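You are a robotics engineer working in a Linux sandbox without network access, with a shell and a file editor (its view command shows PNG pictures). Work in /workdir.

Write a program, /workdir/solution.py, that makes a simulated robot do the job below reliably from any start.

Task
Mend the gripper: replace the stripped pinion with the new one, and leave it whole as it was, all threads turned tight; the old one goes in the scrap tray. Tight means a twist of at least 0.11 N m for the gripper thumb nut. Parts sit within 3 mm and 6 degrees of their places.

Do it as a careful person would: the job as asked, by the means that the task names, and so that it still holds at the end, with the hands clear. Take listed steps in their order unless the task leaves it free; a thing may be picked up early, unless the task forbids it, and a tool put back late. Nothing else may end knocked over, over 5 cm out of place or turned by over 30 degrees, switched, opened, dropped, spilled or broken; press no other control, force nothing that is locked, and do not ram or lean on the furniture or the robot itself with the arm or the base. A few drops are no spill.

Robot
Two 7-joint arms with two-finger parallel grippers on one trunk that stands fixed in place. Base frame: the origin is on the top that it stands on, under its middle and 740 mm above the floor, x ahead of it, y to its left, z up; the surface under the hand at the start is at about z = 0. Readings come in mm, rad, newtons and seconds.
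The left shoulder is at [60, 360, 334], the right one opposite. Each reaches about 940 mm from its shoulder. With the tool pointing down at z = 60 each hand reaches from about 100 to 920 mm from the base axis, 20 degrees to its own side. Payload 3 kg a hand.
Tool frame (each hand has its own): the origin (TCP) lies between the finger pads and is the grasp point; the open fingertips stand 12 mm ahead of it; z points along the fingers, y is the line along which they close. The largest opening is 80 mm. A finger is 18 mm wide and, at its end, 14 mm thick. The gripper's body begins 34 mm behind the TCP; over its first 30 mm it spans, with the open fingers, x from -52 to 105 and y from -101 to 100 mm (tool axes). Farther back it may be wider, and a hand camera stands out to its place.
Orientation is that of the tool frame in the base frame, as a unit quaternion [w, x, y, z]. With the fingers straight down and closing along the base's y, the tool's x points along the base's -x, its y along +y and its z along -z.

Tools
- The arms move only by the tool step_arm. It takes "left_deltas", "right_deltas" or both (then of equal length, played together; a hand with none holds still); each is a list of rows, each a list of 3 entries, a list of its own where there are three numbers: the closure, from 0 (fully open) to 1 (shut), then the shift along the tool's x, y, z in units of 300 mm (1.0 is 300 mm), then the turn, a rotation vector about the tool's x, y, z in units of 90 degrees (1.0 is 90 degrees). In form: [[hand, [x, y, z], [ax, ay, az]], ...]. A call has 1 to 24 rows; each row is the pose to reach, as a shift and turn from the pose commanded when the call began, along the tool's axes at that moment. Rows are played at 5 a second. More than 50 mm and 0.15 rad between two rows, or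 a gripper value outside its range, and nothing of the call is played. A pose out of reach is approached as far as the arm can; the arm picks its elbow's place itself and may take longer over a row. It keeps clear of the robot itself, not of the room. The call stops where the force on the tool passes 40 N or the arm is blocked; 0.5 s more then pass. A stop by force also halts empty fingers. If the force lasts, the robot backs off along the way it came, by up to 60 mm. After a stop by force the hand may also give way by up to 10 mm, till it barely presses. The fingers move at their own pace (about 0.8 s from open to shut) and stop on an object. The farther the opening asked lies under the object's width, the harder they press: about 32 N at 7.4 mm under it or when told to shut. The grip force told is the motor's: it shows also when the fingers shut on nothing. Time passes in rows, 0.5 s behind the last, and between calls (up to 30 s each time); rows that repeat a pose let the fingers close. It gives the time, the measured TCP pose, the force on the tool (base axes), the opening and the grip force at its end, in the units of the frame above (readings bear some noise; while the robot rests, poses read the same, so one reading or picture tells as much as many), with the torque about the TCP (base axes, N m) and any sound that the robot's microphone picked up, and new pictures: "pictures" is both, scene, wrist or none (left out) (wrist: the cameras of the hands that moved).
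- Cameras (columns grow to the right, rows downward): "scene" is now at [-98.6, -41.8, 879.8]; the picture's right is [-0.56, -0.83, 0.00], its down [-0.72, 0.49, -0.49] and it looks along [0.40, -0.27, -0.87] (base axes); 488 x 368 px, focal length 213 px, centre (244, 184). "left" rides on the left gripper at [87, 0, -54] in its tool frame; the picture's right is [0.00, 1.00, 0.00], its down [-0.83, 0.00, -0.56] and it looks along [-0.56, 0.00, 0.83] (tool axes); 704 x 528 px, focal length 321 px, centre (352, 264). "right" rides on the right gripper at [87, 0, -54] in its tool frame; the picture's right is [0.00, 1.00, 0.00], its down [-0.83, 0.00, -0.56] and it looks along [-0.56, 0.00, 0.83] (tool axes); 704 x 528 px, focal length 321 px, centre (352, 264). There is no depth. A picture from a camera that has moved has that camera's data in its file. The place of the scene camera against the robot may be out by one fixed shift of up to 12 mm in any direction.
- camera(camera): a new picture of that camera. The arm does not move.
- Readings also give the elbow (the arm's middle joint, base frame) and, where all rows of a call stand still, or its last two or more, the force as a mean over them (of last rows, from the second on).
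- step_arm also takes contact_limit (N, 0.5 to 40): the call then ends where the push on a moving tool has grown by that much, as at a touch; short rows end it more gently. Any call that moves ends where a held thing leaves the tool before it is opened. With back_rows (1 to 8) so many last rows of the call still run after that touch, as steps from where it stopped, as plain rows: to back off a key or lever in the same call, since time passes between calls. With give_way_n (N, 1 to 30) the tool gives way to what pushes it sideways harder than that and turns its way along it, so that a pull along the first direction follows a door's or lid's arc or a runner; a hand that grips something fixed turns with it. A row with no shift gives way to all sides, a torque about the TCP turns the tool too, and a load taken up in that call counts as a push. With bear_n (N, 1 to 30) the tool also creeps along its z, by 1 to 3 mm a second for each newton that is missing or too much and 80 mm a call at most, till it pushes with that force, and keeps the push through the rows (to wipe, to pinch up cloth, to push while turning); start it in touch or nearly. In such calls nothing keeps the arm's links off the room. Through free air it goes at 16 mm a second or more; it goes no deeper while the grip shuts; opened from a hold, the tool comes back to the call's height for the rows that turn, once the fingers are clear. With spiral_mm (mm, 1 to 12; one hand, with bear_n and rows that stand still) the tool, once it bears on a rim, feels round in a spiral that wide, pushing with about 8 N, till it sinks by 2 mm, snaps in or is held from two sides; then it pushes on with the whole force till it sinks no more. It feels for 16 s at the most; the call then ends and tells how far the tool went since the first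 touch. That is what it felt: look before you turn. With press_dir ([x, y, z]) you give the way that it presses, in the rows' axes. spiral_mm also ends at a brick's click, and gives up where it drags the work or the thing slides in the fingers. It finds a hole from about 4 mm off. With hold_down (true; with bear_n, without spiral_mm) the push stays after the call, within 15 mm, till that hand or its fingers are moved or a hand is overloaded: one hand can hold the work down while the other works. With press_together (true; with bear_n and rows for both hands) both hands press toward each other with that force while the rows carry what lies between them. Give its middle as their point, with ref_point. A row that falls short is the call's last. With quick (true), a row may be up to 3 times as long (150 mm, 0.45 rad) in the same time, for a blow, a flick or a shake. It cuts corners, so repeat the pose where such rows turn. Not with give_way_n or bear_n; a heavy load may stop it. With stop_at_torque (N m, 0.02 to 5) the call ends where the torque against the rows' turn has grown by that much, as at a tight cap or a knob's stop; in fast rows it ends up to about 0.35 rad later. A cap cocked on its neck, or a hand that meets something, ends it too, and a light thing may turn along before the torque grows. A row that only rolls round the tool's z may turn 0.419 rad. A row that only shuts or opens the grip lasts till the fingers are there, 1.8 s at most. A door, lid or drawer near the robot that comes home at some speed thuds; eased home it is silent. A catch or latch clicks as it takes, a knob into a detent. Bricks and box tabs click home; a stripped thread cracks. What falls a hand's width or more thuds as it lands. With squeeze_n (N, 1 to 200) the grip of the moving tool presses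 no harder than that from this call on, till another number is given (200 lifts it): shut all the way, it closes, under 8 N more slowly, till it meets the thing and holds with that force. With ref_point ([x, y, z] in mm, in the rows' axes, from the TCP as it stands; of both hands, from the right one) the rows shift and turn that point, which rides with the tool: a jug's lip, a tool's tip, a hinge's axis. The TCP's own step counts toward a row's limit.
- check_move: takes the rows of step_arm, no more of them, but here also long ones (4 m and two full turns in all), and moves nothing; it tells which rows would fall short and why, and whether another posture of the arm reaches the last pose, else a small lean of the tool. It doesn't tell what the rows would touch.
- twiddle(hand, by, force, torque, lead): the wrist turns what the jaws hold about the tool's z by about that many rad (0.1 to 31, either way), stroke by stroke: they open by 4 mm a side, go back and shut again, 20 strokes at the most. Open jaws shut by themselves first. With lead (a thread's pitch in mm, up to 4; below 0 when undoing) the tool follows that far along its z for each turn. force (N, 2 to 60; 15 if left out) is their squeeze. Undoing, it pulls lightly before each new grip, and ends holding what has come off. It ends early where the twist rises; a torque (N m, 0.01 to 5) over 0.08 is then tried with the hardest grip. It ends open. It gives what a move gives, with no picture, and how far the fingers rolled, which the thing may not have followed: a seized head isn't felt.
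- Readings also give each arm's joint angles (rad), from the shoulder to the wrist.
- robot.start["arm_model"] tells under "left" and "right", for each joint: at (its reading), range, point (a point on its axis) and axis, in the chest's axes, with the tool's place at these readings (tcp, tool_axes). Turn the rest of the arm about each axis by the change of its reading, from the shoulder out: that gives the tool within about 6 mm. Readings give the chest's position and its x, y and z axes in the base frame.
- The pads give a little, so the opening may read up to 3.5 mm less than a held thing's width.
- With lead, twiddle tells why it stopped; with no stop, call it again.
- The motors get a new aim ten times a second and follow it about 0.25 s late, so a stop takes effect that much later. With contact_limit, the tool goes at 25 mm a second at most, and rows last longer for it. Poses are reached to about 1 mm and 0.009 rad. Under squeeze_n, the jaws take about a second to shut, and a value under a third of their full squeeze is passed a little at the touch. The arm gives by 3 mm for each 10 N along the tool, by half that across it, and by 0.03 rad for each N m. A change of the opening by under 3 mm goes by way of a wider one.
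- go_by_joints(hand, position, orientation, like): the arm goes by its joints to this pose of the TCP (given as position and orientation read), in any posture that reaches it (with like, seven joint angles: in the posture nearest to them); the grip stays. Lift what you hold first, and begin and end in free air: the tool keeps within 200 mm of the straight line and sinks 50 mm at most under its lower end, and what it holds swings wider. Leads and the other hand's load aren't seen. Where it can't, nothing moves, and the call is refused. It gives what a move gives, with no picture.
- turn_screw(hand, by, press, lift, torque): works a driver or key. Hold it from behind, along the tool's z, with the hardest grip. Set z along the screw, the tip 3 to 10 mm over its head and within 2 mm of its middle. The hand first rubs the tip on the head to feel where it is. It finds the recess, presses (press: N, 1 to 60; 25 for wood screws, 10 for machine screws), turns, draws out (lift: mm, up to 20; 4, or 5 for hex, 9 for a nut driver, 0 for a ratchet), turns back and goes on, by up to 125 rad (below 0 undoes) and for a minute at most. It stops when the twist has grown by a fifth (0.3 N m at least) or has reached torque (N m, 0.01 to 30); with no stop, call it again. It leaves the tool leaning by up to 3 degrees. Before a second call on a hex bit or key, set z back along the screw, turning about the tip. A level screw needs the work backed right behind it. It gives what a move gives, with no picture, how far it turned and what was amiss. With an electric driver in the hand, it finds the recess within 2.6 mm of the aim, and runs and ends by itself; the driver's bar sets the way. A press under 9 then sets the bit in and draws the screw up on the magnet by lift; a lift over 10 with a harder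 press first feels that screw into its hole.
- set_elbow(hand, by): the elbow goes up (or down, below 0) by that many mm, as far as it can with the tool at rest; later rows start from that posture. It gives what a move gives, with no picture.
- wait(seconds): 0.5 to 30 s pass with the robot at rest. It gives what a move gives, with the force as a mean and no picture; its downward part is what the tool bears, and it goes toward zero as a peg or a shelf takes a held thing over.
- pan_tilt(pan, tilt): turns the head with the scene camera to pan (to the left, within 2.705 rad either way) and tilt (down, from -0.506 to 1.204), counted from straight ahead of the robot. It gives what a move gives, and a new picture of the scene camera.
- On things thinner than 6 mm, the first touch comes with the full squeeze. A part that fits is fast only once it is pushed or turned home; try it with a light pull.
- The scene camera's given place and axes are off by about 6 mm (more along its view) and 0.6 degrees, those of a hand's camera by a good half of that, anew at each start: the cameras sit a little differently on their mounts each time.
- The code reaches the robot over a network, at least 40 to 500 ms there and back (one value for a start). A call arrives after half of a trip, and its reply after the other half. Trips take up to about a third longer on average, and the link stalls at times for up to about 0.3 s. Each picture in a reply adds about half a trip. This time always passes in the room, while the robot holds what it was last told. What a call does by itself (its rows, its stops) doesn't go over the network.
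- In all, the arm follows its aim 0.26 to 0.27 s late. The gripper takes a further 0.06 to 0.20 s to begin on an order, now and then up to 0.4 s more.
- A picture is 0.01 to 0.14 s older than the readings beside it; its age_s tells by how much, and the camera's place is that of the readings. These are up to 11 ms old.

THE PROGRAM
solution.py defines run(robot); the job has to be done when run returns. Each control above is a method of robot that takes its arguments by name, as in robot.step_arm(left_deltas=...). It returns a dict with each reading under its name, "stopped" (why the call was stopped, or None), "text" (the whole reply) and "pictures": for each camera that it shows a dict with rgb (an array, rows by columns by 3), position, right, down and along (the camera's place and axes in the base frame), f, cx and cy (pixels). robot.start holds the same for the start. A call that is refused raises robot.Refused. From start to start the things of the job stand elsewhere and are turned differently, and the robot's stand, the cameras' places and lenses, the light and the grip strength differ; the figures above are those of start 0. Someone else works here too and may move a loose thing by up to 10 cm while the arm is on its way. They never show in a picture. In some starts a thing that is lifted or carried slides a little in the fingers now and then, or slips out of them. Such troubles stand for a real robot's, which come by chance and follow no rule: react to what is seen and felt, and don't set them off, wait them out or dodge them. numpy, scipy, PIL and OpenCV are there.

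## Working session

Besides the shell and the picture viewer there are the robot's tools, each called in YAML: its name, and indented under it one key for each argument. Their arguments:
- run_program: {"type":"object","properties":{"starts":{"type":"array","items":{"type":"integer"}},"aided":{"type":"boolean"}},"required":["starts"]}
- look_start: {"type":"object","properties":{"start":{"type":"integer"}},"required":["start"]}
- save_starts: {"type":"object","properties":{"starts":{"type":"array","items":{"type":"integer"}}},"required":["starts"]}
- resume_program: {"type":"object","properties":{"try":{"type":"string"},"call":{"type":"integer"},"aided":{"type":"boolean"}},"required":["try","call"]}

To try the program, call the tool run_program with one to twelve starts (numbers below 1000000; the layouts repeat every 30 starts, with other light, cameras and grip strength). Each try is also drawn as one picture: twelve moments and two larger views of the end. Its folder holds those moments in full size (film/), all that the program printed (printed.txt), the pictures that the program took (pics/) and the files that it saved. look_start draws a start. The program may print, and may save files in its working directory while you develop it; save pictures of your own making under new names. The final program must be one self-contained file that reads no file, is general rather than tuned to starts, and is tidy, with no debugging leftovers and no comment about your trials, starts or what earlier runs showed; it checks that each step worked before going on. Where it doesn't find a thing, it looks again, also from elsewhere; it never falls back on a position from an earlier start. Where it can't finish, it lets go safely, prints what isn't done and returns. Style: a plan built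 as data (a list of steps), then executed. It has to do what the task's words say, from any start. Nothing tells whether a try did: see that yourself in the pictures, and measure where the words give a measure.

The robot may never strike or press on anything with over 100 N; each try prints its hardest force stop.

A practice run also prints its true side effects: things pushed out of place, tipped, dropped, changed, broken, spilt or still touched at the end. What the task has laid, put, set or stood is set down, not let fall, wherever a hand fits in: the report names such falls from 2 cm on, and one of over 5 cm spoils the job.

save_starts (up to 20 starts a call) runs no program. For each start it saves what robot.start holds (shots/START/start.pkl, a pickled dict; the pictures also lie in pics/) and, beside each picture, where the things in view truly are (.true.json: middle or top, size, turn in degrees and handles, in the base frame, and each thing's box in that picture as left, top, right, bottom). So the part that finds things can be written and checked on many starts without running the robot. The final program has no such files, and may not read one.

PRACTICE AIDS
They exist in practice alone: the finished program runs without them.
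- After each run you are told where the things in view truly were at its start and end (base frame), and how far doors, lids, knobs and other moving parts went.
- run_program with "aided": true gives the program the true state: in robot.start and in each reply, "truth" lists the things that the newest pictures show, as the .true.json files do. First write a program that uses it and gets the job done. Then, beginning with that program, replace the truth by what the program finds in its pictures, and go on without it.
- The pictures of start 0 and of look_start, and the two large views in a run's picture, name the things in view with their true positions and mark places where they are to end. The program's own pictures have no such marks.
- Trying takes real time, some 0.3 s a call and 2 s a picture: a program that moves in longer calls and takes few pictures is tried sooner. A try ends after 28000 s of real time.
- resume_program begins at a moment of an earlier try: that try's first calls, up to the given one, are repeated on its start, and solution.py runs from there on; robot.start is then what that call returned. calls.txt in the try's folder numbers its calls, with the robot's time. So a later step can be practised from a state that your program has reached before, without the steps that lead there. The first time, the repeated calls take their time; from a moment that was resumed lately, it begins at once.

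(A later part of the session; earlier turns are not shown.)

```bash
cd /workdir/dev; sed -n 520,1049p src/d_job.py
```

```text
        """Stand the load on a bare place of the bench, as nearly upright as the hand can lean."""
        hand, part = self.hand, self.hand.load
        length, _, axis = hand.hold[:3, :3].T
        upright = np.arctan(length[2] / length[0]) if part is self.bridge else np.arctan2(axis[0], -axis[2])
        pitches = dict.fromkeys(np.clip(upright, -0.45 * share, 0.75 * share) for share in (1, 0.7, 0))
        for pitch, spot in product(pitches, self.spots(part, receiver or self.worker)):
            goal = self.choose([hand.standing(spot, yaw, pitch) for yaw in np.arange(16) * PI / 8], hand.held + 12, margin=15)
            if goal is not None:
                self.travel(self.hover(goal))
                self.check_hold(hand.look())
                self.bad_spots.append(spot)
                self.lower(hand.standing(spot, heading(goal), pitch))
                self.bad_spots.pop()
                part.known = False
                if abs(axis[1]) > 0.7:
                    self.topple(part)
                elif tilt(part.pose) < 0.06:
                    part.pose = flat(*part.pose[:2, 3], 0, heading(part.pose))
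                    part.known = self.track(part, hand.look())
                return
        raise Fault(f'there is no room for the {part.name}')

    def topple(self, part):
        """Tip over a part that has just been stood on its edge, with a fingertip at its top."""
        x, y, z = carry(part.pose, part.shape.middle)
        beside = pointing((x, y, 2 * z + 5), heading(self.hand.aim))
        for pose in (raised(beside, 25), beside, beside @ frame((0, 36, 0))):
            self.hand.go(pose, 50, pace=5, contact_limit=5)
        self.rise()

    def other_hand(self):
        return self.hands[self.hand is self.hands[0]]

    def seize(self, part):
        """Pick up a loose part with the hand that is at work, or else with the other one."""
        self.locate(part)
        if part is self.bridge and part is not self.hand.load and self.under_pad(part):
            part.known = False
            self.make_room()
        if not self.pick_up(part):
            self.use(self.other_hand())
            if not self.pick_up(part):
                part.known = False
                x, y, z = carry(inv(self.housing.pose) @ part.pose, part.shape.middle)
                if z > 35 or abs(x) < 70 and abs(y) < 30:
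                    self.make_room()
                elif np.hypot(x, y) < 150:
                    self.draw_housing_from(part)
                raise Fault(f'the {part.name} cannot be picked up')

    def fetch(self, part):
        """Get a loose part into the working hand, held square. The other hand may have to bring it."""
        for _ in range(6):
            self.seize(part)
            if self.held_square() and tilt(part.pose) < 0.01 and self.hand is self.worker:
                return
            if tilt(part.pose) < 0.01:
                self.bad_spots.append(part.pose)
            self.put_down()
            self.use(self.worker)
        raise Fault(f'the {part.name} cannot be stood upright')

    def put_in(self, part):
        """Lower the held part onto its seat, feeling round for it if it does not go in at once."""
        hand = self.hand

        def upright(turn):
            seat = self.housing.pose @ part.seat @ turn
            tool = pointing((0, 0, 0), heading(seat @ inv(hand.hold)))
            return frame(seat[:3, 3] - carry(tool, hand.hold[:3, 3])) @ tool

        def short():
            return (hand.pose @ hand.hold)[2, 3] - part.seat[2, 3]

        for width in (1.0, 1.6, 2.4):
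            goal, view = self.approach_housing(lambda: self.between_jaws(part, map(upright, part.turns())),
                                               like=part.as_before(self.housing.pose @ part.seat))
            self.check_hold(view)
            if tilt(hand.hold @ pointing((0, 0, 0), 0)) > 0.07:
                raise Fault(f'the {part.name} has tipped in the fingers')
            goal = min(map(upright, part.turns()), key=lambda tool: norm(rotvec(inv(goal) @ tool)))
            above = raised(goal, part.lead_in + 5)
            hand.go(above, pace=15)
            hand.settle(above)
            hand.go(raised(hand.aim, -part.lead_in - 9), pace=2.5, contact_limit=3)
            for _ in range(3):
                if short() > 2:
                    hand.rub(goal, width, part.twist * np.sqrt(width))
            if short() <= 3.2:
                self.let_go()
                part.fitted = True
                return
            hand.go(raised(hand.aim, above[2, 3] - hand.aim[2, 3]), pace=3)
            hand.go(self.hover(goal), pace=15)
        raise Fault(f'the {part.name} does not go onto its seat')

    def check_seat(self, part, view):
        """How high the view shows the part over its seat; None if it does not show it there."""
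        seat = self.housing.pose @ part.seat
        freedom = (0.3, 0.3, 6, 0, 0, 0.1 if part.shape.period else 0)
        match = best([fit([view], part.shape, raised(seat, dz), freedom) for dz in (-4, 2)])
        return match.pose[2, 3] - seat[2, 3] if match.good else None

    def housing_views(self):
        """Views from over the housing's middle: along the bridge, and then at more and more of a slant to it."""
        def goals():
            return [self.housing.pose @ pointing((0, 0, HOVER), yaw + side) for yaw in slants for side in (PI / 2, -PI / 2)]

        for slants in ((0, 0.3, -0.3), (0.5,), (-0.5,), (0.9, -0.9), (1.5,)):
            goal, view = self.approach(self.housing, goals, Hand.OPEN, without=[self.housing])
            if goal is not None:
                yield view

    # ---- Jaws

    def jaw_places(self):
        """How far out each jaw stands on its track."""
        places = [None, None]
        for view in self.housing_views():
            for k, jaw in enumerate(self.jaws):
                track = self.housing.pose @ jaw.seat
                matches = [fit([view], JAW, track @ frame((x, 0, 0)), (3, 0.5, 0, 0, 0, 0), NEAR[1:], track)
                           for x in (0, -3, 3, -6, 6, -10, 10, 14)]
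                matches = [match for match in matches if match.good and view.share(PAD, match.pose) > PAD.fair]
                if matches and places[k] is None:
                    places[k] = (inv(track) @ best(matches).pose)[0, 3]
            if None not in places:
                self.places = np.array(places)
                return self.places
        raise Fault('the jaws are not to be made out')

    def shift_jaw(self, k, by):
        """Slide a jaw outward by so much. Tells whether the hand reaches it."""
        hand, jaw = self.hand, self.jaws[k]

        def goals():
            return self.untried(self.housing.pose @ jaw.seat @ pointing((41 + self.places[k], 0, JAW_TOP - 3), yaw, pitch)
                                for yaw in (0, PI) for pitch in (0, 0.2, -0.2))

        goal, _ = self.approach(self.housing, goals, jaw.opening, without=[self.housing])
        if goal is None:
            return False
        self.bad_grips.append(goal)
        self.descend(goal, 20)
        hand.close_on(jaw)
        move = frame(by * (self.housing.pose @ jaw.seat)[:3, 0])
        end = move @ hand.pose
        hand.go(move @ hand.aim, pace=1.5)
        hand.settle(end)
        hand.go(opening=jaw.opening)
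        self.rise()
        self.bad_grips.pop()
        return True

    def under_pad(self, part):
        """Tells whether the part lies so close to a jaw that it would lift it by its pad."""
        x, y, z = carry(inv(self.housing.pose) @ part.pose, part.shape.points).T
        return self.places.mean() < SPREAD / 2 and ((abs(abs(x) - 38) < 6) & (abs(y) < 12) & (z > 40) & (z < 75)).any()

    def make_room(self):
        """Slide the jaws apart, to get at a part between them; or back, if they are apart already."""
        self.use(self.worker)
        aim = SPREAD if self.jaw_places().mean() < SPREAD / 2 else 0
        for k in (0, 1):
            if abs(aim - self.places[k]) > 3 and self.shift_jaw(k, aim - self.places[k]):
                self.jaw_places()

    # ---- The housing's place

    def roomiest(self, poses, shunned=None):
        """Of these poses of the housing, the one that leaves the hand most room at the nuts, and at a shunned part."""
        hand, tops = self.hand, self.obstacles([self.housing])
        near = tops[norm(tops[:, :2] - poses[0][:2, 3], axis=1) < 220, :2]

        def cost(pose):
            nuts = [carry(pose @ nut.seat, (0, 0, 12)) for nut in self.nuts]
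            cramped = sum(max(250 - arm.polar(nut)[0], 0) for arm in self.hands for nut in nuts)
            stretched = sum(max(hand.polar(nut)[0] - 730, 0) for nut in nuts)
            hindered = sum(hand.clearance(pointing(nut, hand.easy_yaw(nut) + yaw), 31, tops) < 12
                           for nut in nuts for yaw in np.arange(-6, 7) * 0.4)
            gap = norm(carry(pose, HOUSING_TOPS)[:, None, :2] - near, axis=2).min(initial=20)
            berth = apart(pose, shunned.pose) if shunned else 0
            return cramped + stretched + 6 * hindered - 5 * gap - 2 * berth + 0.6 * apart(pose, self.home)

        return min(poses, key=cost)

    def slide_housing(self, place):
        """Slide the housing over the bench by its bridge, or else by an ear. Tells whether the hand reaches that."""
        hand, housing, part = self.hand, self.housing, self.bridge if self.bridge.fitted else self.ear

        def goals():
            handles = zip(*(part.handles(raised(pose @ part.seat, 1.5)) for pose in (housing.pose, place)))
            return self.untried(start for start, end in handles if self.choose([end], part.opening, [housing]) is not None)

        goal, _ = self.approach(housing, goals, part.opening, without=[housing])
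        if goal is None:
            return False
        self.bad_grips.append(goal)
        self.descend(goal, 42)
        hand.close_on(part)
        hold = inv(hand.pose) @ housing.pose
        try:
            hand.go(place @ inv(housing.pose) @ hand.aim, pace=4, contact_limit=15)
        finally:
            moved = hand.pose @ hold
            self.left_at = housing.pose = flat(*moved[:2, 3], 0, heading(moved))
        hand.go(opening=part.opening)
        self.rise()
        self.bad_grips.pop()
        return True

    def draw_housing_from(self, part):
        """Slide the housing away from a part that lies on the bench beside it."""
        self.use(self.worker)
        self.slide_housing(self.roomiest([flat(x, y, 0) @ self.housing.pose for x, y in circle(80)], part))

    def bring_housing(self, whereto, shift, turn):
        """Bring the housing that near to the pose that `whereto` gives, as far as the hand can.

        The work swings it about one stud; if both have moved, someone else has given it a new place.
        """
        self.use(self.worker)
        for slides_left in (3, 2, 1, 0):
            next(self.housing_views(), None)
            move = min((((self.housing.pose - self.left_at) @ nut.seat)[:3, 3] for nut in self.nuts), key=norm)
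            if norm(move) > 25:
                self.home = frame(move) @ self.home
            self.left_at, place = self.housing.pose, whereto()
            if alike(self.housing.pose, place, shift, turn) or not (slides_left and self.slide_housing(place)):
                return

    # ---- Thumb nuts

    def at_nut(self, nut):
        """Bring the open fingers round a nut on its stud. Gives the strokes that turn it."""
        hand = self.hand

        def tool(yaw, top=TIGHT_TOP):
            return pointing((*(self.housing.pose @ nut.seat)[:2, 3], top + 2), yaw)

        def grid():
            return hand.easy_yaw(tool(0)[:3, 3]) + np.arange(-12, 13) * 0.2

        _, view = self.approach_housing(lambda: [tool(yaw) for yaw in grid()], nut.opening)
        height = self.check_seat(nut, view)
        if height is None or height > 3:
            nut.fitted, nut.known, nut.pose = False, False, flat(*tool(0)[:2, 3], 0)
            raise Fault(f'the {nut.name} is not on its stud')
        top = np.clip(LOOSE_TOP + height, TIGHT_TOP, LOOSE_TOP)

        yaws, tops, now = grid(), self.obstacles([self.housing]), hand.yaw(hand.aim)
        clear = [hand.clearance(tool(yaw), nut.opening, tops) >= 12 for yaw in yaws]
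        within_reach = cache(lambda k: hand.reaches(hand.line(hand.aim, raised(tool(yaws[k]), 60)) + [raised(tool(yaws[k]), -8)]))
        spans = [range(k, k + n + 1) for n in (16, 12, 9, 7, 5, 4, 3) for k in range(len(yaws) - n)]
        for span in sorted(spans, key=lambda span: (-len(span), abs(yaws[span].mean() - now))):
            if all(clear[k] for k in span) and all(within_reach(k) for k in [span[0], span[-1], *span[1:-1]]):
                goal = tool(yaws[span].mean(), top)
                self.travel(self.hover(goal))
                self.descend(goal)
                return Strokes(hand, nut, top, yaws[span[0]], yaws[span[-1]])
        self.worker = self.other_hand()
        raise Fault(f'there is no room to turn the {nut.name}')

    def break_loose(self, strokes):
        """Start a nut with a short stroke, and see that the housing has not turned along."""
        before = heading(self.housing.pose)
        strokes.stroke(0.45, 0.08)
        if self.track(self.housing, self.hand.look()) and wrap(heading(self.housing.pose) - before) > 0.3:
            strokes.stroke(-0.45, 0.08)
            raise Fault(f'the {strokes.nut.name} does not come loose')

    def unscrew(self, nut):
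        """Undo a nut and lift it off."""
        strokes = self.at_nut(nut)
        self.break_loose(strokes)
        for turns in ((LOOSE_TOP - strokes.top) / LEAD + 0.5, 1, 1):
            strokes.wind(turns, 0.4)
            if strokes.is_free():
                tool = self.hand.pose
                self.lift(nut, tool @ inv(pointing((0, 0, NUT.height + 2), heading(tool) - heading(self.housing.pose))))
                if not self.track(self.housing, self.hand.look()):      # the strokes may have swung it round
                    self.find(self.housing)
                return
        raise Fault(f'the {nut.name} does not come off')

    # ---- Steps of the plan

    def survey(self):
        """Find the housing, the tray and the new pinion from above, and map the bench."""
        things = [self.housing, self.tray, self.new]
        for hand in self.hands:
            hand.go(raised(hand.aim, max(400 - hand.aim[2, 3], 0)), Hand.OPEN)
        views = []
        for shift, yaw in ((0, 0), (-110, 0.4), (110, -0.4)):
            for hand in self.hands:
                for pitch in (0, 0.4):
                    place = (300 + abs(shift) / 3, (240 + shift) * hand.outward, 400)
                    hand.go(pointing(place, 0, pitch) @ flat(0, 0, 0, yaw))
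                    views.append(hand.look())
            for thing in things:
                centre = flat(300, 0, 0) if self.housing.pose is None else self.housing.pose
                seen = [sighting for view in views for sighting in view.sightings(thing.shape)]
                thing.pose = max(seen, key=lambda s: s[0] - apart(s[1], centre) / 2000, default=(0, None))[1]
            if all(thing.pose is not None for thing in things):
                break
        else:
            raise Fault('not in sight: ' + ', '.join(thing.name for thing in things if thing.pose is None))
        self.bench = Bench(views, self.housing.pose)

        def handiness(hand):
            housing, *others = (hand.polar(thing.pose[:3, 3])[0] for thing in things)
            return -max(abs(housing - 565), 155), sum(200 < distance < 790 for distance in others), -abs(housing - 540)

        self.worker = self.handiest = max(self.hands, key=handiness)

    def calibrate(self):
        """Measure the housing from several sides, and with it how the camera sits on the hand."""
        hand, housing = self.hand, self.housing
        if not self.track(housing, self.look_at(housing.pose[:3, 3], 210)):
            self.find(housing)
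        views = [hand.look(), *self.views_of(housing.pose[:3, 3], ((190, -1.2), (HOVER, -1.2), (HOVER, 0), (HOVER, 1.2)))]
        match = fit(views, HOUSING, housing.pose, ON_LEVEL, (20, 10, 5, 3, 2, 2), calibrate=True)
        if len(views) < 3 or match.quality < HOUSING.fair + 0.1:
            raise Fault('the views of the housing do not agree')
        housing.pose, hand.mount, hand.calibrated = match.pose, match.mount, True

    def note_state(self):
        """Note how the gripper stands, so that it can be left so."""
        self.use(self.worker)
        self.jaw_homes = self.jaw_places()
        self.home = self.left_at = self.housing.pose

    def arrange(self):
        """Set the housing straight, and where the hand has room to work on it."""
        shifts = [(0, 0), *circle(20)[::2], *circle(40)]
        self.bring_housing(lambda: self.roomiest([flat(x, y, 0) @ self.home for x, y in shifts]), 12, 0.17)

    def put_back(self):
        self.bring_housing(lambda: self.home, 2.5, 0.05)
        if not alike(self.housing.pose, self.home, 35, 0.4):
            self.worker = self.other_hand()
            raise Fault('the housing does not come back to its place')

    def restore(self, slack=1.2):
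        """Bring the jaws back to their places, if the work has shifted them."""
        self.use(self.worker)
        for rounds_left in range(4, -1, -1):
            shifts = self.jaw_homes - self.jaw_places()
            if abs(shifts).max() < slack + (not rounds_left):
                self.new.seat = flat(0, 0, self.new.seat[2, 3], self.places.mean() / PITCH_RADIUS)
                return
            for k in np.argsort(-abs(shifts)):
                if not rounds_left or self.shift_jaw(k, shifts[k]):
                    break
        self.worker = self.other_hand()
        raise Fault('the jaws do not come to their places')

    def remove(self, part):
        """Get a part off the housing and onto the bench."""
        self.locate(part)
        if part.fitted:
            self.use(self.worker)
            (self.unscrew if part in self.nuts else self.take_out)(part)
            self.put_down()
            self.locate(part)
        if part is self.hand.load or apart(part.pose, self.housing.pose) < 105:
            self.seize(part)
            self.put_down()
            self.locate(part)

    def in_tray(self, part):
        """Look whether the part lies in the tray."""
        view = self.look_at(self.tray.pose[:3, 3], 130)
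        if not self.track(self.tray, view):
            self.find(self.tray)
            view = self.hand.look()
        floor = view.draw([carry(self.tray.pose, prism(oblong(50, 35), TRAY_FLOOR, 12))], fine=1) > 0
        return (floor & (view.colours[part.shape.colour] > 0)).sum() > 0.35 * view.cover(part.shape, self.tray.pose).sum()

    def scrap(self, part):
        """Take the part out and set it down in the tray; the other hand takes over if that is too far."""
        def goals():
            return [self.hand.standing(self.tray.pose @ flat(x, 0, TRAY_FLOOR), heading(self.tray.pose) + yaw, pitch)
                    for x in (0, 18, -18) for yaw in np.arange(12) * PI / 6 for pitch in (0, 0.25, -0.25)]

        if not (part.fitted or part.known) and apart(part.pose, self.tray.pose) < 150 and self.in_tray(part):
            return
        for _ in range(3):
            self.locate(part)
            if part.fitted:
                self.use(self.worker)
                self.take_out(part)
            else:
                self.seize(part)
            goal, _ = self.approach(self.tray, goals, without=[self.tray])
            if goal is not None:
                self.lower(goal)
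                part.known = False
                if self.in_tray(part):
                    return
                raise Fault(f'the {part.name} is not in the tray')
            self.use(self.other_hand())
        raise Fault(f'the {part.name} cannot be brought to the tray')

    def install(self, part):
        """Put a loose part on its seat in the housing."""
        self.locate(part)
        self.use(self.worker)
        if not part.fitted:
            self.fetch(part)
            self.put_in(part)
        if part not in self.nuts and not any(view.share(part.shape, self.housing.pose @ part.seat) > 0.4
                                             for view in self.housing_views()):
            part.fitted = part.known = False
            raise Fault(f'the {part.name} is not on its seat')

    def mesh(self, pinion):
        """Line up the jaws and put the pinion between their racks."""
        self.remove(pinion)
        self.restore()
        self.install(pinion)
        if np.ptp(self.jaw_homes - self.jaw_places()) > 4.5:
            raise Fault('the jaws are a tooth out')

    def run_down(self, nut):
        """Screw a nut on till it is snug."""
        self.install(nut)
        snug = self.at_nut(nut).draw_up()
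        self.rise()
        if not snug:
            raise Fault(f'the {nut.name} does not draw up')

    def tighten(self, nut):
        """Give a snug nut its twist, in strokes so short that the housing cannot be spun round."""
        self.install(nut)
        strokes = self.at_nut(nut)
        for twist in TIGHT:
            if strokes.top < TIGHT_TOP + 1.2 and strokes.stroke(-0.4, 0.08, stop_at_torque=twist):
                self.rise()
                return
            strokes.draw_up()
        raise Fault(f'the {nut.name} does not come tight')

    def inspect(self):
        unsure = self.nuts
        for view in self.housing_views():
            heights = [self.check_seat(nut, view) for nut in unsure]
            unsure = [nut for nut, height in zip(unsure, heights) if height is None or LOOSE_TOP + height > TIGHT_TOP + 1.5]
            if not unsure:
                return
        raise Fault(f'the {unsure[0].name} is not screwed home')

    def recover(self):
        """After a fault: empty the hand without dropping anything, and bring it into free air.

        A hand that has stood in for the handier one gives the work back.
        """
        hand = self.hand
        if hand is None:
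            return
        if hand is self.worker:
            self.worker = self.handiest
        if not hand.load:
            hand.go(opening=max(hand.opening, min(hand.width + 8, Hand.OPEN)))
        height = self.hover(hand.aim)[2, 3] if hand.load else HOVER if apart(hand.aim, self.housing.pose) < 150 else 70
        if hand.aim[2, 3] < height - 1:
            ways = [hand.line(hand.aim, raised(hand.aim, height - hand.aim[2, 3]) @ frame(turn=lean), 15)
                    for lean in np.vstack([np.zeros(3), 0.2 * np.eye(3), -0.2 * np.eye(3)])]
            hand.follow(next(filter(hand.reaches, ways), ways[0]))
        if hand.load:
            if hand.swivel() > 1.3:
                self.retreat()
            self.put_down()
        self.retreat()


ATTEMPTS = 7


def make_plan(job):
    first, second = job.nuts
    straighten = ('set the gripper straight, where the hand has room', job.arrange)
    return [('find the things on the bench', job.survey),
            ('note how the gripper stands', job.note_state),
            straighten,
            ('take off the first thumb nut', job.remove, first),
            straighten,
            ('take off the second thumb nut', job.remove, second),
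            straighten,
            ('keep the jaws clear of the bridge', job.restore, 2.5),
            ('take off the bearing bridge', job.remove, job.bridge),
            straighten,
            ('put the stripped pinion in the scrap tray', job.scrap, job.old),
            ('put in the new pinion', job.mesh, job.new),
            ('put on the bearing bridge', job.install, job.bridge),
            straighten,
            ('screw on the first thumb nut', job.run_down, first),
            straighten,
            ('screw on the second thumb nut', job.run_down, second),
            straighten,
            ('tighten the first thumb nut', job.tighten, first),
            ('tighten the second thumb nut', job.tighten, second),
            ('leave the jaws as they were', job.restore),
            ('check the mended gripper', job.inspect),
            ('put the gripper back in its place', job.put_back),
            ('take the hands away', job.retreat)]


def attempt(title, action, *arguments):
    """Tells whether the action went through. Whatever the trouble, the program lives on to free the hand."""
    try:
        action(*arguments)
    except Exception as trouble:
        print(f'Could not {title}: {trouble}')
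        return False
    return True


def run(robot):
    job = Job(robot)
    plan = make_plan(job)
    for number, step in enumerate(plan):
        for _ in range(ATTEMPTS):
            if attempt(*step):
                break
            any(attempt('free the hand', job.recover) for _ in range(3))
        else:
            print('Not done:', '; '.join(dict.fromkeys(title for title, *_ in plan[number:])))
            return
    print('The gripper is mended, and the stripped pinion is in the scrap tray.')
```

```bash
cd /workdir; ls runs/046_start1523; cat runs/046_start1523/printed.txt | uniq -c | head -50; wc -l runs/046_start1523/calls.txt; sed -n 1,5p runs/046_start1523/calls.txt | cut -c1-300
```

```text
calls.txt
film
film.png
pics
printed.txt
solution.py
      1 Could not set the gripper straight, where the hand has room: the arm finds no way up
      1 Could not put on the bearing bridge: there is no room for the bearing bridge
      3 Could not free the hand: there is no room for the bearing bridge
      1 Could not put on the bearing bridge: there is no room for the bearing bridge
      3 Could not free the hand: there is no room for the bearing bridge
      1 Could not put on the bearing bridge: there is no room for the bearing bridge
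      3 Could not free the hand: there is no room for the bearing bridge
      1 Could not put on the bearing bridge: there is no room for the bearing bridge
      3 Could not free the hand: there is no room for the bearing bridge
      1 Could not put on the bearing bridge: there is no room for the bearing bridge
      3 Could not free the hand: there is no room for the bearing bridge
      1 Could not put on the bearing bridge: there is no room for the bearing bridge
      3 Could not free the hand: there is no room for the bearing bridge
      1 Could not put on the bearing bridge: there is no room for the bearing bridge
      3 Could not free the hand: there is no room for the bearing bridge
      1 Not done: put on the bearing bridge; set the gripper straight, where the hand has room; screw on the first thumb nut; screw on the second thumb nut; tighten the first thumb nut; tighten the second thumb nut; leave the jaws as they were; check the mended gripper; put the gripper back in its place; take the hands away
567 runs/046_start1523/calls.txt
1 1.2 s step_arm
2 2.5 s step_arm
3 5.2 s step_arm
4 6.1 s step_arm
5 7.6 s step_arm
```

```bash
cd /workdir/dev; cat dbg.py; cat t42.py; cat o.sh; cat dr.sh; cat sm.py; cat r.py; cat drop.py; cat w.py
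```

```text
# ======== development tracing
import pickle, traceback, functools
np.set_printoptions(precision=1, suppress=True, linewidth=220)
_out = None; _depth = 0; _now = dict(t=0, truth=[], q=0, n=0, calls=0); _looks = []; _job = None
def P(*a):
    global _out
    _out = _out or open('out.txt', 'w')
    print('%6.1f c%-4d' % (_now['t'], _now['calls']), ' ' * _depth, *a, file=_out, flush=True)
_NAMES = {'gripper housing': 'gripper housing', 'scrap tray': 'scrap tray', 'first thumb nut': 'gripper thumb nut', 'second thumb nut': 'gripper thumb nut',
          'bearing bridge': 'bearing bridge', 'stripped pinion': 'stripped pinion', 'new pinion': 'pinion'}
def _ps(p): return '(%.1f %.1f %.1f y%.1f t%.0f)' % (*p[:3, 3], np.degrees(heading(p)), np.degrees(tilt(p)))
def _err(thing, pose=None):
    pose = thing.pose if pose is None else pose
    c = carry(pose, (0, 0, 33 if thing.shape is HOUSING else thing.shape.height / 2))
    ts = [t for t in _now['truth'] if t['name'] == _NAMES[thing.name]]
    if not ts: return 'notruth'
    t = min(ts, key=lambda t: norm(c - t['centre']))
    dy = np.degrees(wrap(heading(pose) - np.radians(t['yaw'] + (90 if thing.shape is BRIDGE else 0)), thing.shape.period)) if thing.shape.period else 0
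    return 'err%s y%.0f T%d' % (c - t['centre'], dy, t['tilt'])
def _s(a):
    if isinstance(a, Thing): return a.name
    if isinstance(a, Hand): return a.side
    if isinstance(a, np.ndarray): return _ps(a) if a.shape == (4, 4) else str(a)
    if isinstance(a, (float, np.floating)): return '%.2f' % a
    if isinstance(a, (int, str, bool, np.bool_, type(None))): return str(a)
    if isinstance(a, tuple): return ','.join(map(_s, a))
    return '.'
def _trace(cls, name, before=True, after=None):
    f = getattr(cls, name)
    @functools.wraps(f)
    def g(self, *a, **k):
        global _depth
        head = name + ' ' + ' '.join(map(_s, a))
        if before: P(head)
        _depth += 1
        try: r = f(self, *a, **k)
        finally: _depth -= 1
        if after: P(('' if before else head) + ' ->', _s(r), after(self, *a))
        return r
    setattr(cls, name, g)
_fit = fit
def fit(*a, **k):
    m = _fit(*a, **k); _now['q'] = m.quality; return m
_best = best
def best(ms):
    m = _best(ms); _now['q'] = m.quality; return m
_look = Hand.look
def _look2(self):
    v = _look(self); _now['truth'] = self.reply.get('truth', []); _now['n'] += 1
    p = self.reply['pictures'][self.side]
    _looks.append(dict(n=_now['n'], t=_now['t'], side=self.side, pose=self.pose, width=self.width, mount=self.mount, truth=_now['truth'], load=self.load and self.load.name, hold=self.hold,
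                       housing=_job.housing.pose, parts={q.name: q.pose for q in _job.parts}, pic={**p, 'rgb': cv2.imencode('.jpg', p['rgb'], [cv2.IMWRITE_JPEG_QUALITY, 98, cv2.IMWRITE_JPEG_SAMPLING_FACTOR, cv2.IMWRITE_JPEG_SAMPLING_FACTOR_444])[1]}))
    with open('looks.pkl', 'ab') as f: pickle.dump(_looks[-1], f)
    return v
Hand.look = _look2
_q = lambda: 'q%.2f #%d' % (_now['q'], _now['n'])
def _jaws(s):
    return 'jaws' + str([round(float((inv(s.housing.pose) @ np.r_[t['centre'], 1])[0]), 1) for t in _now['truth'] if 'jaw' in t['name']])
for _n in ('remove', 'scrap', 'install', 'run_down', 'tighten', 'inspect', 'retreat', 'recover', 'find', 'fetch', 'mesh', 'topple', 'put_down', 'put_in', 'take_out', 'pick_up', 'unscrew', 'note_state', 'restore', 'shift_jaw', 'make_room', 'arrange', 'put_back', 'slide_housing'):
    if hasattr(Job, _n): _trace(Job, _n)
_trace(Job, 'survey', after=lambda s: ' '.join(t.name[-6:] + _ps(t.pose) for t in (s.housing, s.tray, s.new)) + ' worker ' + s.worker.side)
_trace(Job, 'calibrate', after=lambda s: '%s %s %s %s %s' % (s.hand.side, _q(), s.hand.mount[:3, 3], np.degrees(rotvec(s.hand.mount)), _err(s.housing)))
_trace(Job, 'track', False, lambda s, t, v: '%s %s %s %s' % (_q(), _ps(t.pose), _err(t), _jaws(s) if t is s.housing else ''))
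def _rel(s, thing):
    ts = [t for t in _now['truth'] if t['name'] == _NAMES[thing.name]]
    if not ts: return ''
    t = min(ts, key=lambda t: norm(thing.pose[:2, 3] - t['centre'][:2]))
    return 'rel%s' % carry(inv(s.housing.pose), t['centre']).round()
_trace(Job, 'examine', False, lambda s, t, p, *_: '%s %s %s %s %s' % (_q(), _ps(t.pose), _err(t), _rel(s, t), 'FITTED' * bool(t.fitted)))
_trace(Job, 'check_hold', False, lambda s, v: '%s hold%s %s' % (_q(), s.hand.hold[:3, 3], _err(s.hand.load, s.hand.pose @ s.hand.hold)))
_trace(Job, 'check_seat', False, lambda s, p, v: '%s %s' % (_q(), _err(p, s.housing.pose @ p.seat)))
_trace(Job, 'lift', False, lambda s, p, pose: 'w%.1f hold%s inhand%.0f lean%.0f' % (s.hand.width, s.hand.hold[:3, 3], 180 - np.degrees(tilt(s.hand.hold)), 180 - np.degrees(tilt(s.hand.aim))))
_trace(Job, 'let_go', False, lambda s: '')
_trace(Job, 'jaw_places', False, lambda s: '')
_trace(Job, 'in_tray', False, lambda s, p: '')
_trace(Strokes, 'is_free', False, lambda s: 'depth %.0f' % s.depth)
_trace(Strokes, 'give_in', False, lambda s, t: 'span %.1f..%.1f depth %.0f' % (s.low, s.high, s.depth))
_lf = Hand.lift_force
def _lf2(self):
    f = _lf(self); P('Fz', f, 'z', self.pose[2, 3]); return f
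Hand.lift_force = _lf2
_sinit = Strokes.__init__
def _sinit2(self, hand, nut, top, low, high):
    _sinit(self, hand, nut, top, low, high); P('span %.1f..%.1f' % (low, high), 'top %.1f' % top, 'z', hand.pose[2, 3])
Strokes.__init__ = _sinit2
class _Robot:
    def __init__(self, robot): self.robot = robot; self.start = robot.start; self.Refused = robot.Refused
    def check_move(self, **k):
        _now['calls'] += 1
        r = self.robot.check_move(**k)
        if 'every row is in reach' not in r['text']: P('   x', r['text'][26:150].replace('\n', ' '))
        return r
    def set_elbow(self, **k):
        _now['calls'] += 1; j = _job.hand.joints[:3]; r = self.robot.set_elbow(**k); P('   elbow', j, r[k['hand'] + '_joint angles'][:3], r['stopped'] or ''); return r
    def go_by_joints(self, **k):
        _now['calls'] += 1; j = _job.hand.joints; r = self.robot.go_by_joints(**k); P('   joints', j, r[k['hand'] + '_joint angles'], r['stopped'] or ''); return r
    def step_arm(self, **k):
        _now['calls'] += 1
        r = self.robot.step_arm(**k); _now['t'] = r['time_s']; side = 'left' if 'left_deltas' in k else 'right'
        o = {a: b for a, b in k.items() if 'deltas' not in a and a != 'pictures'}
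        snd = [l for l in r['text'].split('\n') if 'sound' in l.lower() or 'heard' in l.lower()]
        if r['stopped'] or snd or 'bear_n' in o or o.get('stop_at_torque', 0) > .15 or 'out of reach' in r['text']:
            w, x, y, z = r[side + '_orientation']
            P('   !', o, (r['stopped'] or '')[11:62], r[side + '_position'], 'yaw %.2f' % heading(frame(turn=Rotation.from_quat([x, y, z, w]).as_rotvec())), 'F', r[side + '_wrist_force'], 'w', r[side + '_grip_width'], *snd)
        return r
def _state(job):
    keep = lambda o, ks: {k: getattr(o, k) for k in ks}
    return dict(hands=[{**keep(h, ('mount', 'calibrated', 'hold', 'held', 'aim', 'opening')), 'load': h.load and h.load.name} for h in job.hands],
                hand=job.hand and job.hand.side, worker=job.worker and job.worker.side, housing=job.housing.pose, tray=job.tray.pose,
                parts=[keep(p, ('pose', 'seat', 'fitted', 'known', 'handle')) for p in job.parts],
                job=keep(job, ('home', 'left_at', 'jaw_homes', 'bad_spots', 'places')))
def _restore(job, run, call):
    with open(f'/workdir/runs/{run}/states.pkl', 'rb') as f:
        bench = pickle.load(f)
        while True:
            c, title, st = pickle.load(f)
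            if c == call: break
    job.bench = Bench.__new__(Bench); job.bench.__dict__.update(bench)
    for h, d in zip(job.hands, st['hands']):
        h.__dict__.update(d); h.load = next((p for p in job.parts if p.name == d['load']), None)
    job.hand, job.worker = (next((h for h in job.hands if h.side == st[k]), None) for k in ('hand', 'worker'))
    job.housing.pose, job.tray.pose = st['housing'], st['tray']; job.handiest = job.worker
    for p, d in zip(job.parts, st['parts']): p.__dict__.update(d)
    job.__dict__.update(st['job']); _now['calls'] = call
    return title
def attempt(title, action, *arguments):
    if _job.bench is not None and title != 'free the hand':
        with open('states.pkl', 'ab') as f:
            if f.tell() == 0: pickle.dump(_job.bench.__dict__, f)
            pickle.dump((_now['calls'], title, _state(_job)), f)
        P('STEP', title, _job.hand and _job.hand.joints[:3])
    try:
        action(*arguments)
    except (Fault, _job.hands[0].robot.Refused) as fault:
        print(f'Could not {title}: {str(fault)[:100]}'); P('FAULT', title, fault, _job.hand and _job.hand.joints); return False
    except Exception:
        P(traceback.format_exc()); raise
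    return True
_jinit = Job.__init__
def _jinit2(self, robot):
    global _job
    _jinit(self, robot); _job = self
Job.__init__ = _jinit2
_RESUME = None
_make_plan = make_plan
def make_plan(job):
    plan = _make_plan(job)
    if _RESUME:
        titles = [t for t, *_ in plan]; first = titles.index(_restore(job, *_RESUME[:2]))
        plan = plan[first:first + _RESUME[2]]
    return plan
_run = run
def run(robot):
    _run(_Robot(robot)); P('END', 'drift', _ps(inv(_job.home) @ _job.housing.pose) if _job.home is not None else '')
from tools import *
import types
def job_at(run,call,start=3):
    d=pickle.load(open(f'/workdir/shots/{start}/start.pkl','rb'))
    class R:
        start=d; Refused=KeyError
        def check_move(s,**k): return {'text':'every row is in reach'}
    job=Job(R())
    with open(f'/workdir/runs/{run}/states.pkl','rb') as f:
        bench=pickle.load(f)
        while True:
            c,title,st=pickle.load(f)
            if c==call: break
    job.bench=Bench.__new__(Bench); job.bench.__dict__.update(bench)
    for h,x in zip(job.hands,st['hands']):
        h.__dict__.update(x); h.load=next((p for p in job.parts if p.name==x['load']),None)
    job.hand,job.worker=(next((h for h in job.hands if h.side==st[k]),None) for k in ('hand','worker'))
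    job.housing.pose,job.tray.pose=st['housing'],st['tray']
    for p,x in zip(job.parts,st['parts']): p.__dict__.update(x)
    job.__dict__.update(st['job']); return job
if __name__=='__main__':
    job=job_at('031_start33',166); h=job.hand; nut=job.nuts[1]
    job.housing.pose=flat(314.5,51.9,0,np.radians(110.1))
    h.load=nut; nut.fitted=False; h.held=23; h.hold=inv(pointing((0,0,18),0)); h.aim=pointing((353.6,64.6,97),np.radians(54.5))
    for spot in job.spots(nut,h):
        goal=job.choose([h.standing(spot,y,0) for y in np.arange(16)*PI/8],35,margin=15)
        print(spot[:2,3],goal is not None)
        if goal is not None: break
    path=job.way(job.hover(goal),23); tops=job.obstacles()
    for p in path: print(p[:3,3],round(heading(p),2),carry(inv(job.housing.pose),p[:3,3]),round(h.clearance(p,23,tops),1))
#!/bin/bash
# o.sh START [from] [to]: trace of the newest run of a start, without reach checks
grep -v "   x " $(ls -d /workdir/runs/*_start$1 | tail -1)/out.txt | sed 's/   */ /g' | cut -c1-${W:-170} | sed -n "${2:-1},${3:-200}p"
#!/bin/bash
# dr.sh NNN [start]: the recovery lines of a batch
for d in /workdir/runs/$1_start${2:-*}; do echo "== ${d##*/}"; awk '/FUMBLE/{on=1} on' $d/out.txt | grep -E "FUMBLE|examine|lift |FAULT|END|Traceback|Error|left the tool|passed its" | sed -E 's/  +/ /g; s/^ ?[0-9.]+ //; s/(first|second) thumb //g; s/bearing //g; s/examine ([a-z ]+) \[[^]]*\]/ex/; s/lift [a-z ]+ \([^)]*\) -> None/lift/' | cut -c1-${W:-130}; done
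import sys,re,glob
for d in sorted(glob.glob('/workdir/runs/%s_start*'%sys.argv[1]),key=lambda d:int(d.split('start')[1])):
    L=open(d+'/out.txt').read().split('\n'); out=[]; last=None; step=''
    for l in L:
        if 'survey' not in l and 'worker' in l: out.append(l.split('worker ')[1][0].upper())
        if 'STEP' in l: step=''.join(w[0] for w in l.split('STEP ')[1].split('[')[0].replace('the ','').split())
        m=re.search(r'track gripper housing . -> True q\S+ #\d+ \((\S+) (\S+) \S+ y(\S+)',l)
        if m:
            y=float(m[3])
            if last is not None and abs(y-last)>2.5: out.append('%+.0f'%((y-last+90)%180-90))
            last=y
        if 'span' in l: a,b=map(float,re.search(r'span (\S+)\.\.(\S+)',l).groups()); out.append('[%s %.1f]'%(step,b-a) if b-a<3.1 else '[%s]'%step)
        if 'jaw_places' in l: out.append('J'+re.sub(r'\s+',' ',l.split('->')[1].strip()))
        if 'shift_jaw' in l: out.append('shift')
        if 'slide_housing' in l: out.append('SLIDE')
        if 'bear_n' in l: out.append('rub:'+step+'@%s'%re.search(r'\[\S+ \S+ (\S+)\]',l)[1])
        if 'give_in' in l: out.append('halt')
        if '   elbow' in l: out.append('e')
        if '   joints' in l: out.append('JOINTS')
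        if 'left the tool' in l or 'slipped' in l: out.append('DROP')
        if 'FAULT' in l: out.append('F!')
        if 'END' in l: out.append(l.split()[0]+'s '+l.split('drift')[1])
    print(d.split('_')[1],' '.join(out))
_CASES = {459.1: ('041_start1262', 343), 422.1: ('041_start1280', 323), 952.0: ('041_start1272', 632), 442.1: ('041_start1284', 367), 442.2: ('041_start1268', 356), 519.9: ('038_start1212', 371)}
def make_plan(job):
    _restore(job, *_CASES[min(_CASES, key=lambda t: abs(t - job.hands[0].robot.start['time_s']))])
    return [('take off the bearing bridge', job.remove, job.bridge), ('straighten', job.arrange), ('put on', job.install, job.bridge), ('straighten', job.arrange), ('back', job.put_back)]

# ======== practice of recovery: the fingers are opened over the housing
_WHICH = None
def _regain(job, part):
    job.locate(part); job.use(job.worker)
    if part.fitted: (job.unscrew if part in job.nuts else job.take_out)(part)
    else: (job.seize if part is job.old else job.fetch)(part)
def _fumble(job, part, rng):
    hand = job.hand
    if not hand.load: return
    if not job.held_square(): return
    def upright(turn):
        seat = job.housing.pose @ part.seat @ turn
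        tool = pointing((0, 0, 0), heading(seat @ inv(hand.hold)))
        return frame(seat[:3, 3] - carry(tool, hand.hold[:3, 3])) @ tool
    goal, view = job.approach_housing(lambda: job.between_jaws(part, map(upright, part.turns())), like=part.as_before(job.housing.pose @ part.seat))
    kind = rng.choice(['over', 'low', 'lane', 'lane', 'lane'])
    if kind == 'over': pose = frame((*rng.normal(0, 1.5, 2), 0)) @ job.hover(goal)
    elif kind == 'low': pose = frame((*rng.normal(0, 1.0, 2), part.lead_in * rng.uniform(0.5, 1.3))) @ goal
    else:
        out = job.outlets(hand.aim)[-1 if part in job.nuts else -2:]
        gate = min(out, key=lambda o: apart(o[0], hand.aim) if part in job.nuts else apart(o[0], job.housing.pose) * (-1 if part is job.bridge else rng.normal()))[0]
        pose = frame((gate - hand.aim)[:3, 3] * rng.uniform(0.1, 0.75)) @ hand.aim
        if hand.clearance(pose, hand.held, job.obstacles()) < 6 or not hand.reaches(hand.line(hand.aim, pose)): pose = hand.aim
    if kind == 'low': pose = raised(pose, max(part.lead_in + 2 - (pose[2, 3] - goal[2, 3]), 0))
    hand.go(pose)
    P('FUMBLE', part.name, kind, carry(inv(job.housing.pose), (hand.pose @ hand.hold)[:3, 3]))
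    hand.load = None; hand.follow([hand.aim] * 2, part.width + 10)
    part.pose, part.known = flat(*hand.pose[:2, 3], 0), False
    job.recover()
_plan0 = _make_plan
def _make_plan(job):
    plan = _plan0(job); rng = np.random.default_rng(int(abs(job.hands[0].pose[:3, 3].sum() + job.hands[1].pose[0, 3]) * 10) + _SEED)
    which = _WHICH or rng.choice(['nut', 'bridge', 'pinion'])
    def loop(part, n): return [s for k in range(n) for s in ((f'regain {part.name} {k}', _regain, job, part), (f'fumble {part.name} {k}', _fumble, job, part, rng))]
    if which == 'nut': return plan[:3] + loop(job.nuts[0], 3) + plan[14:16]
    if which == 'bridge': return plan[:8] + loop(job.bridge, 3) + plan[12:14] + [plan[-2]]
    return plan[:10] + loop(job.old, 2) + plan[10:11] + loop(job.new, 2) + plan[11:12]
_SEED = 0
_WHICH='bridge'; _SEED=11
```

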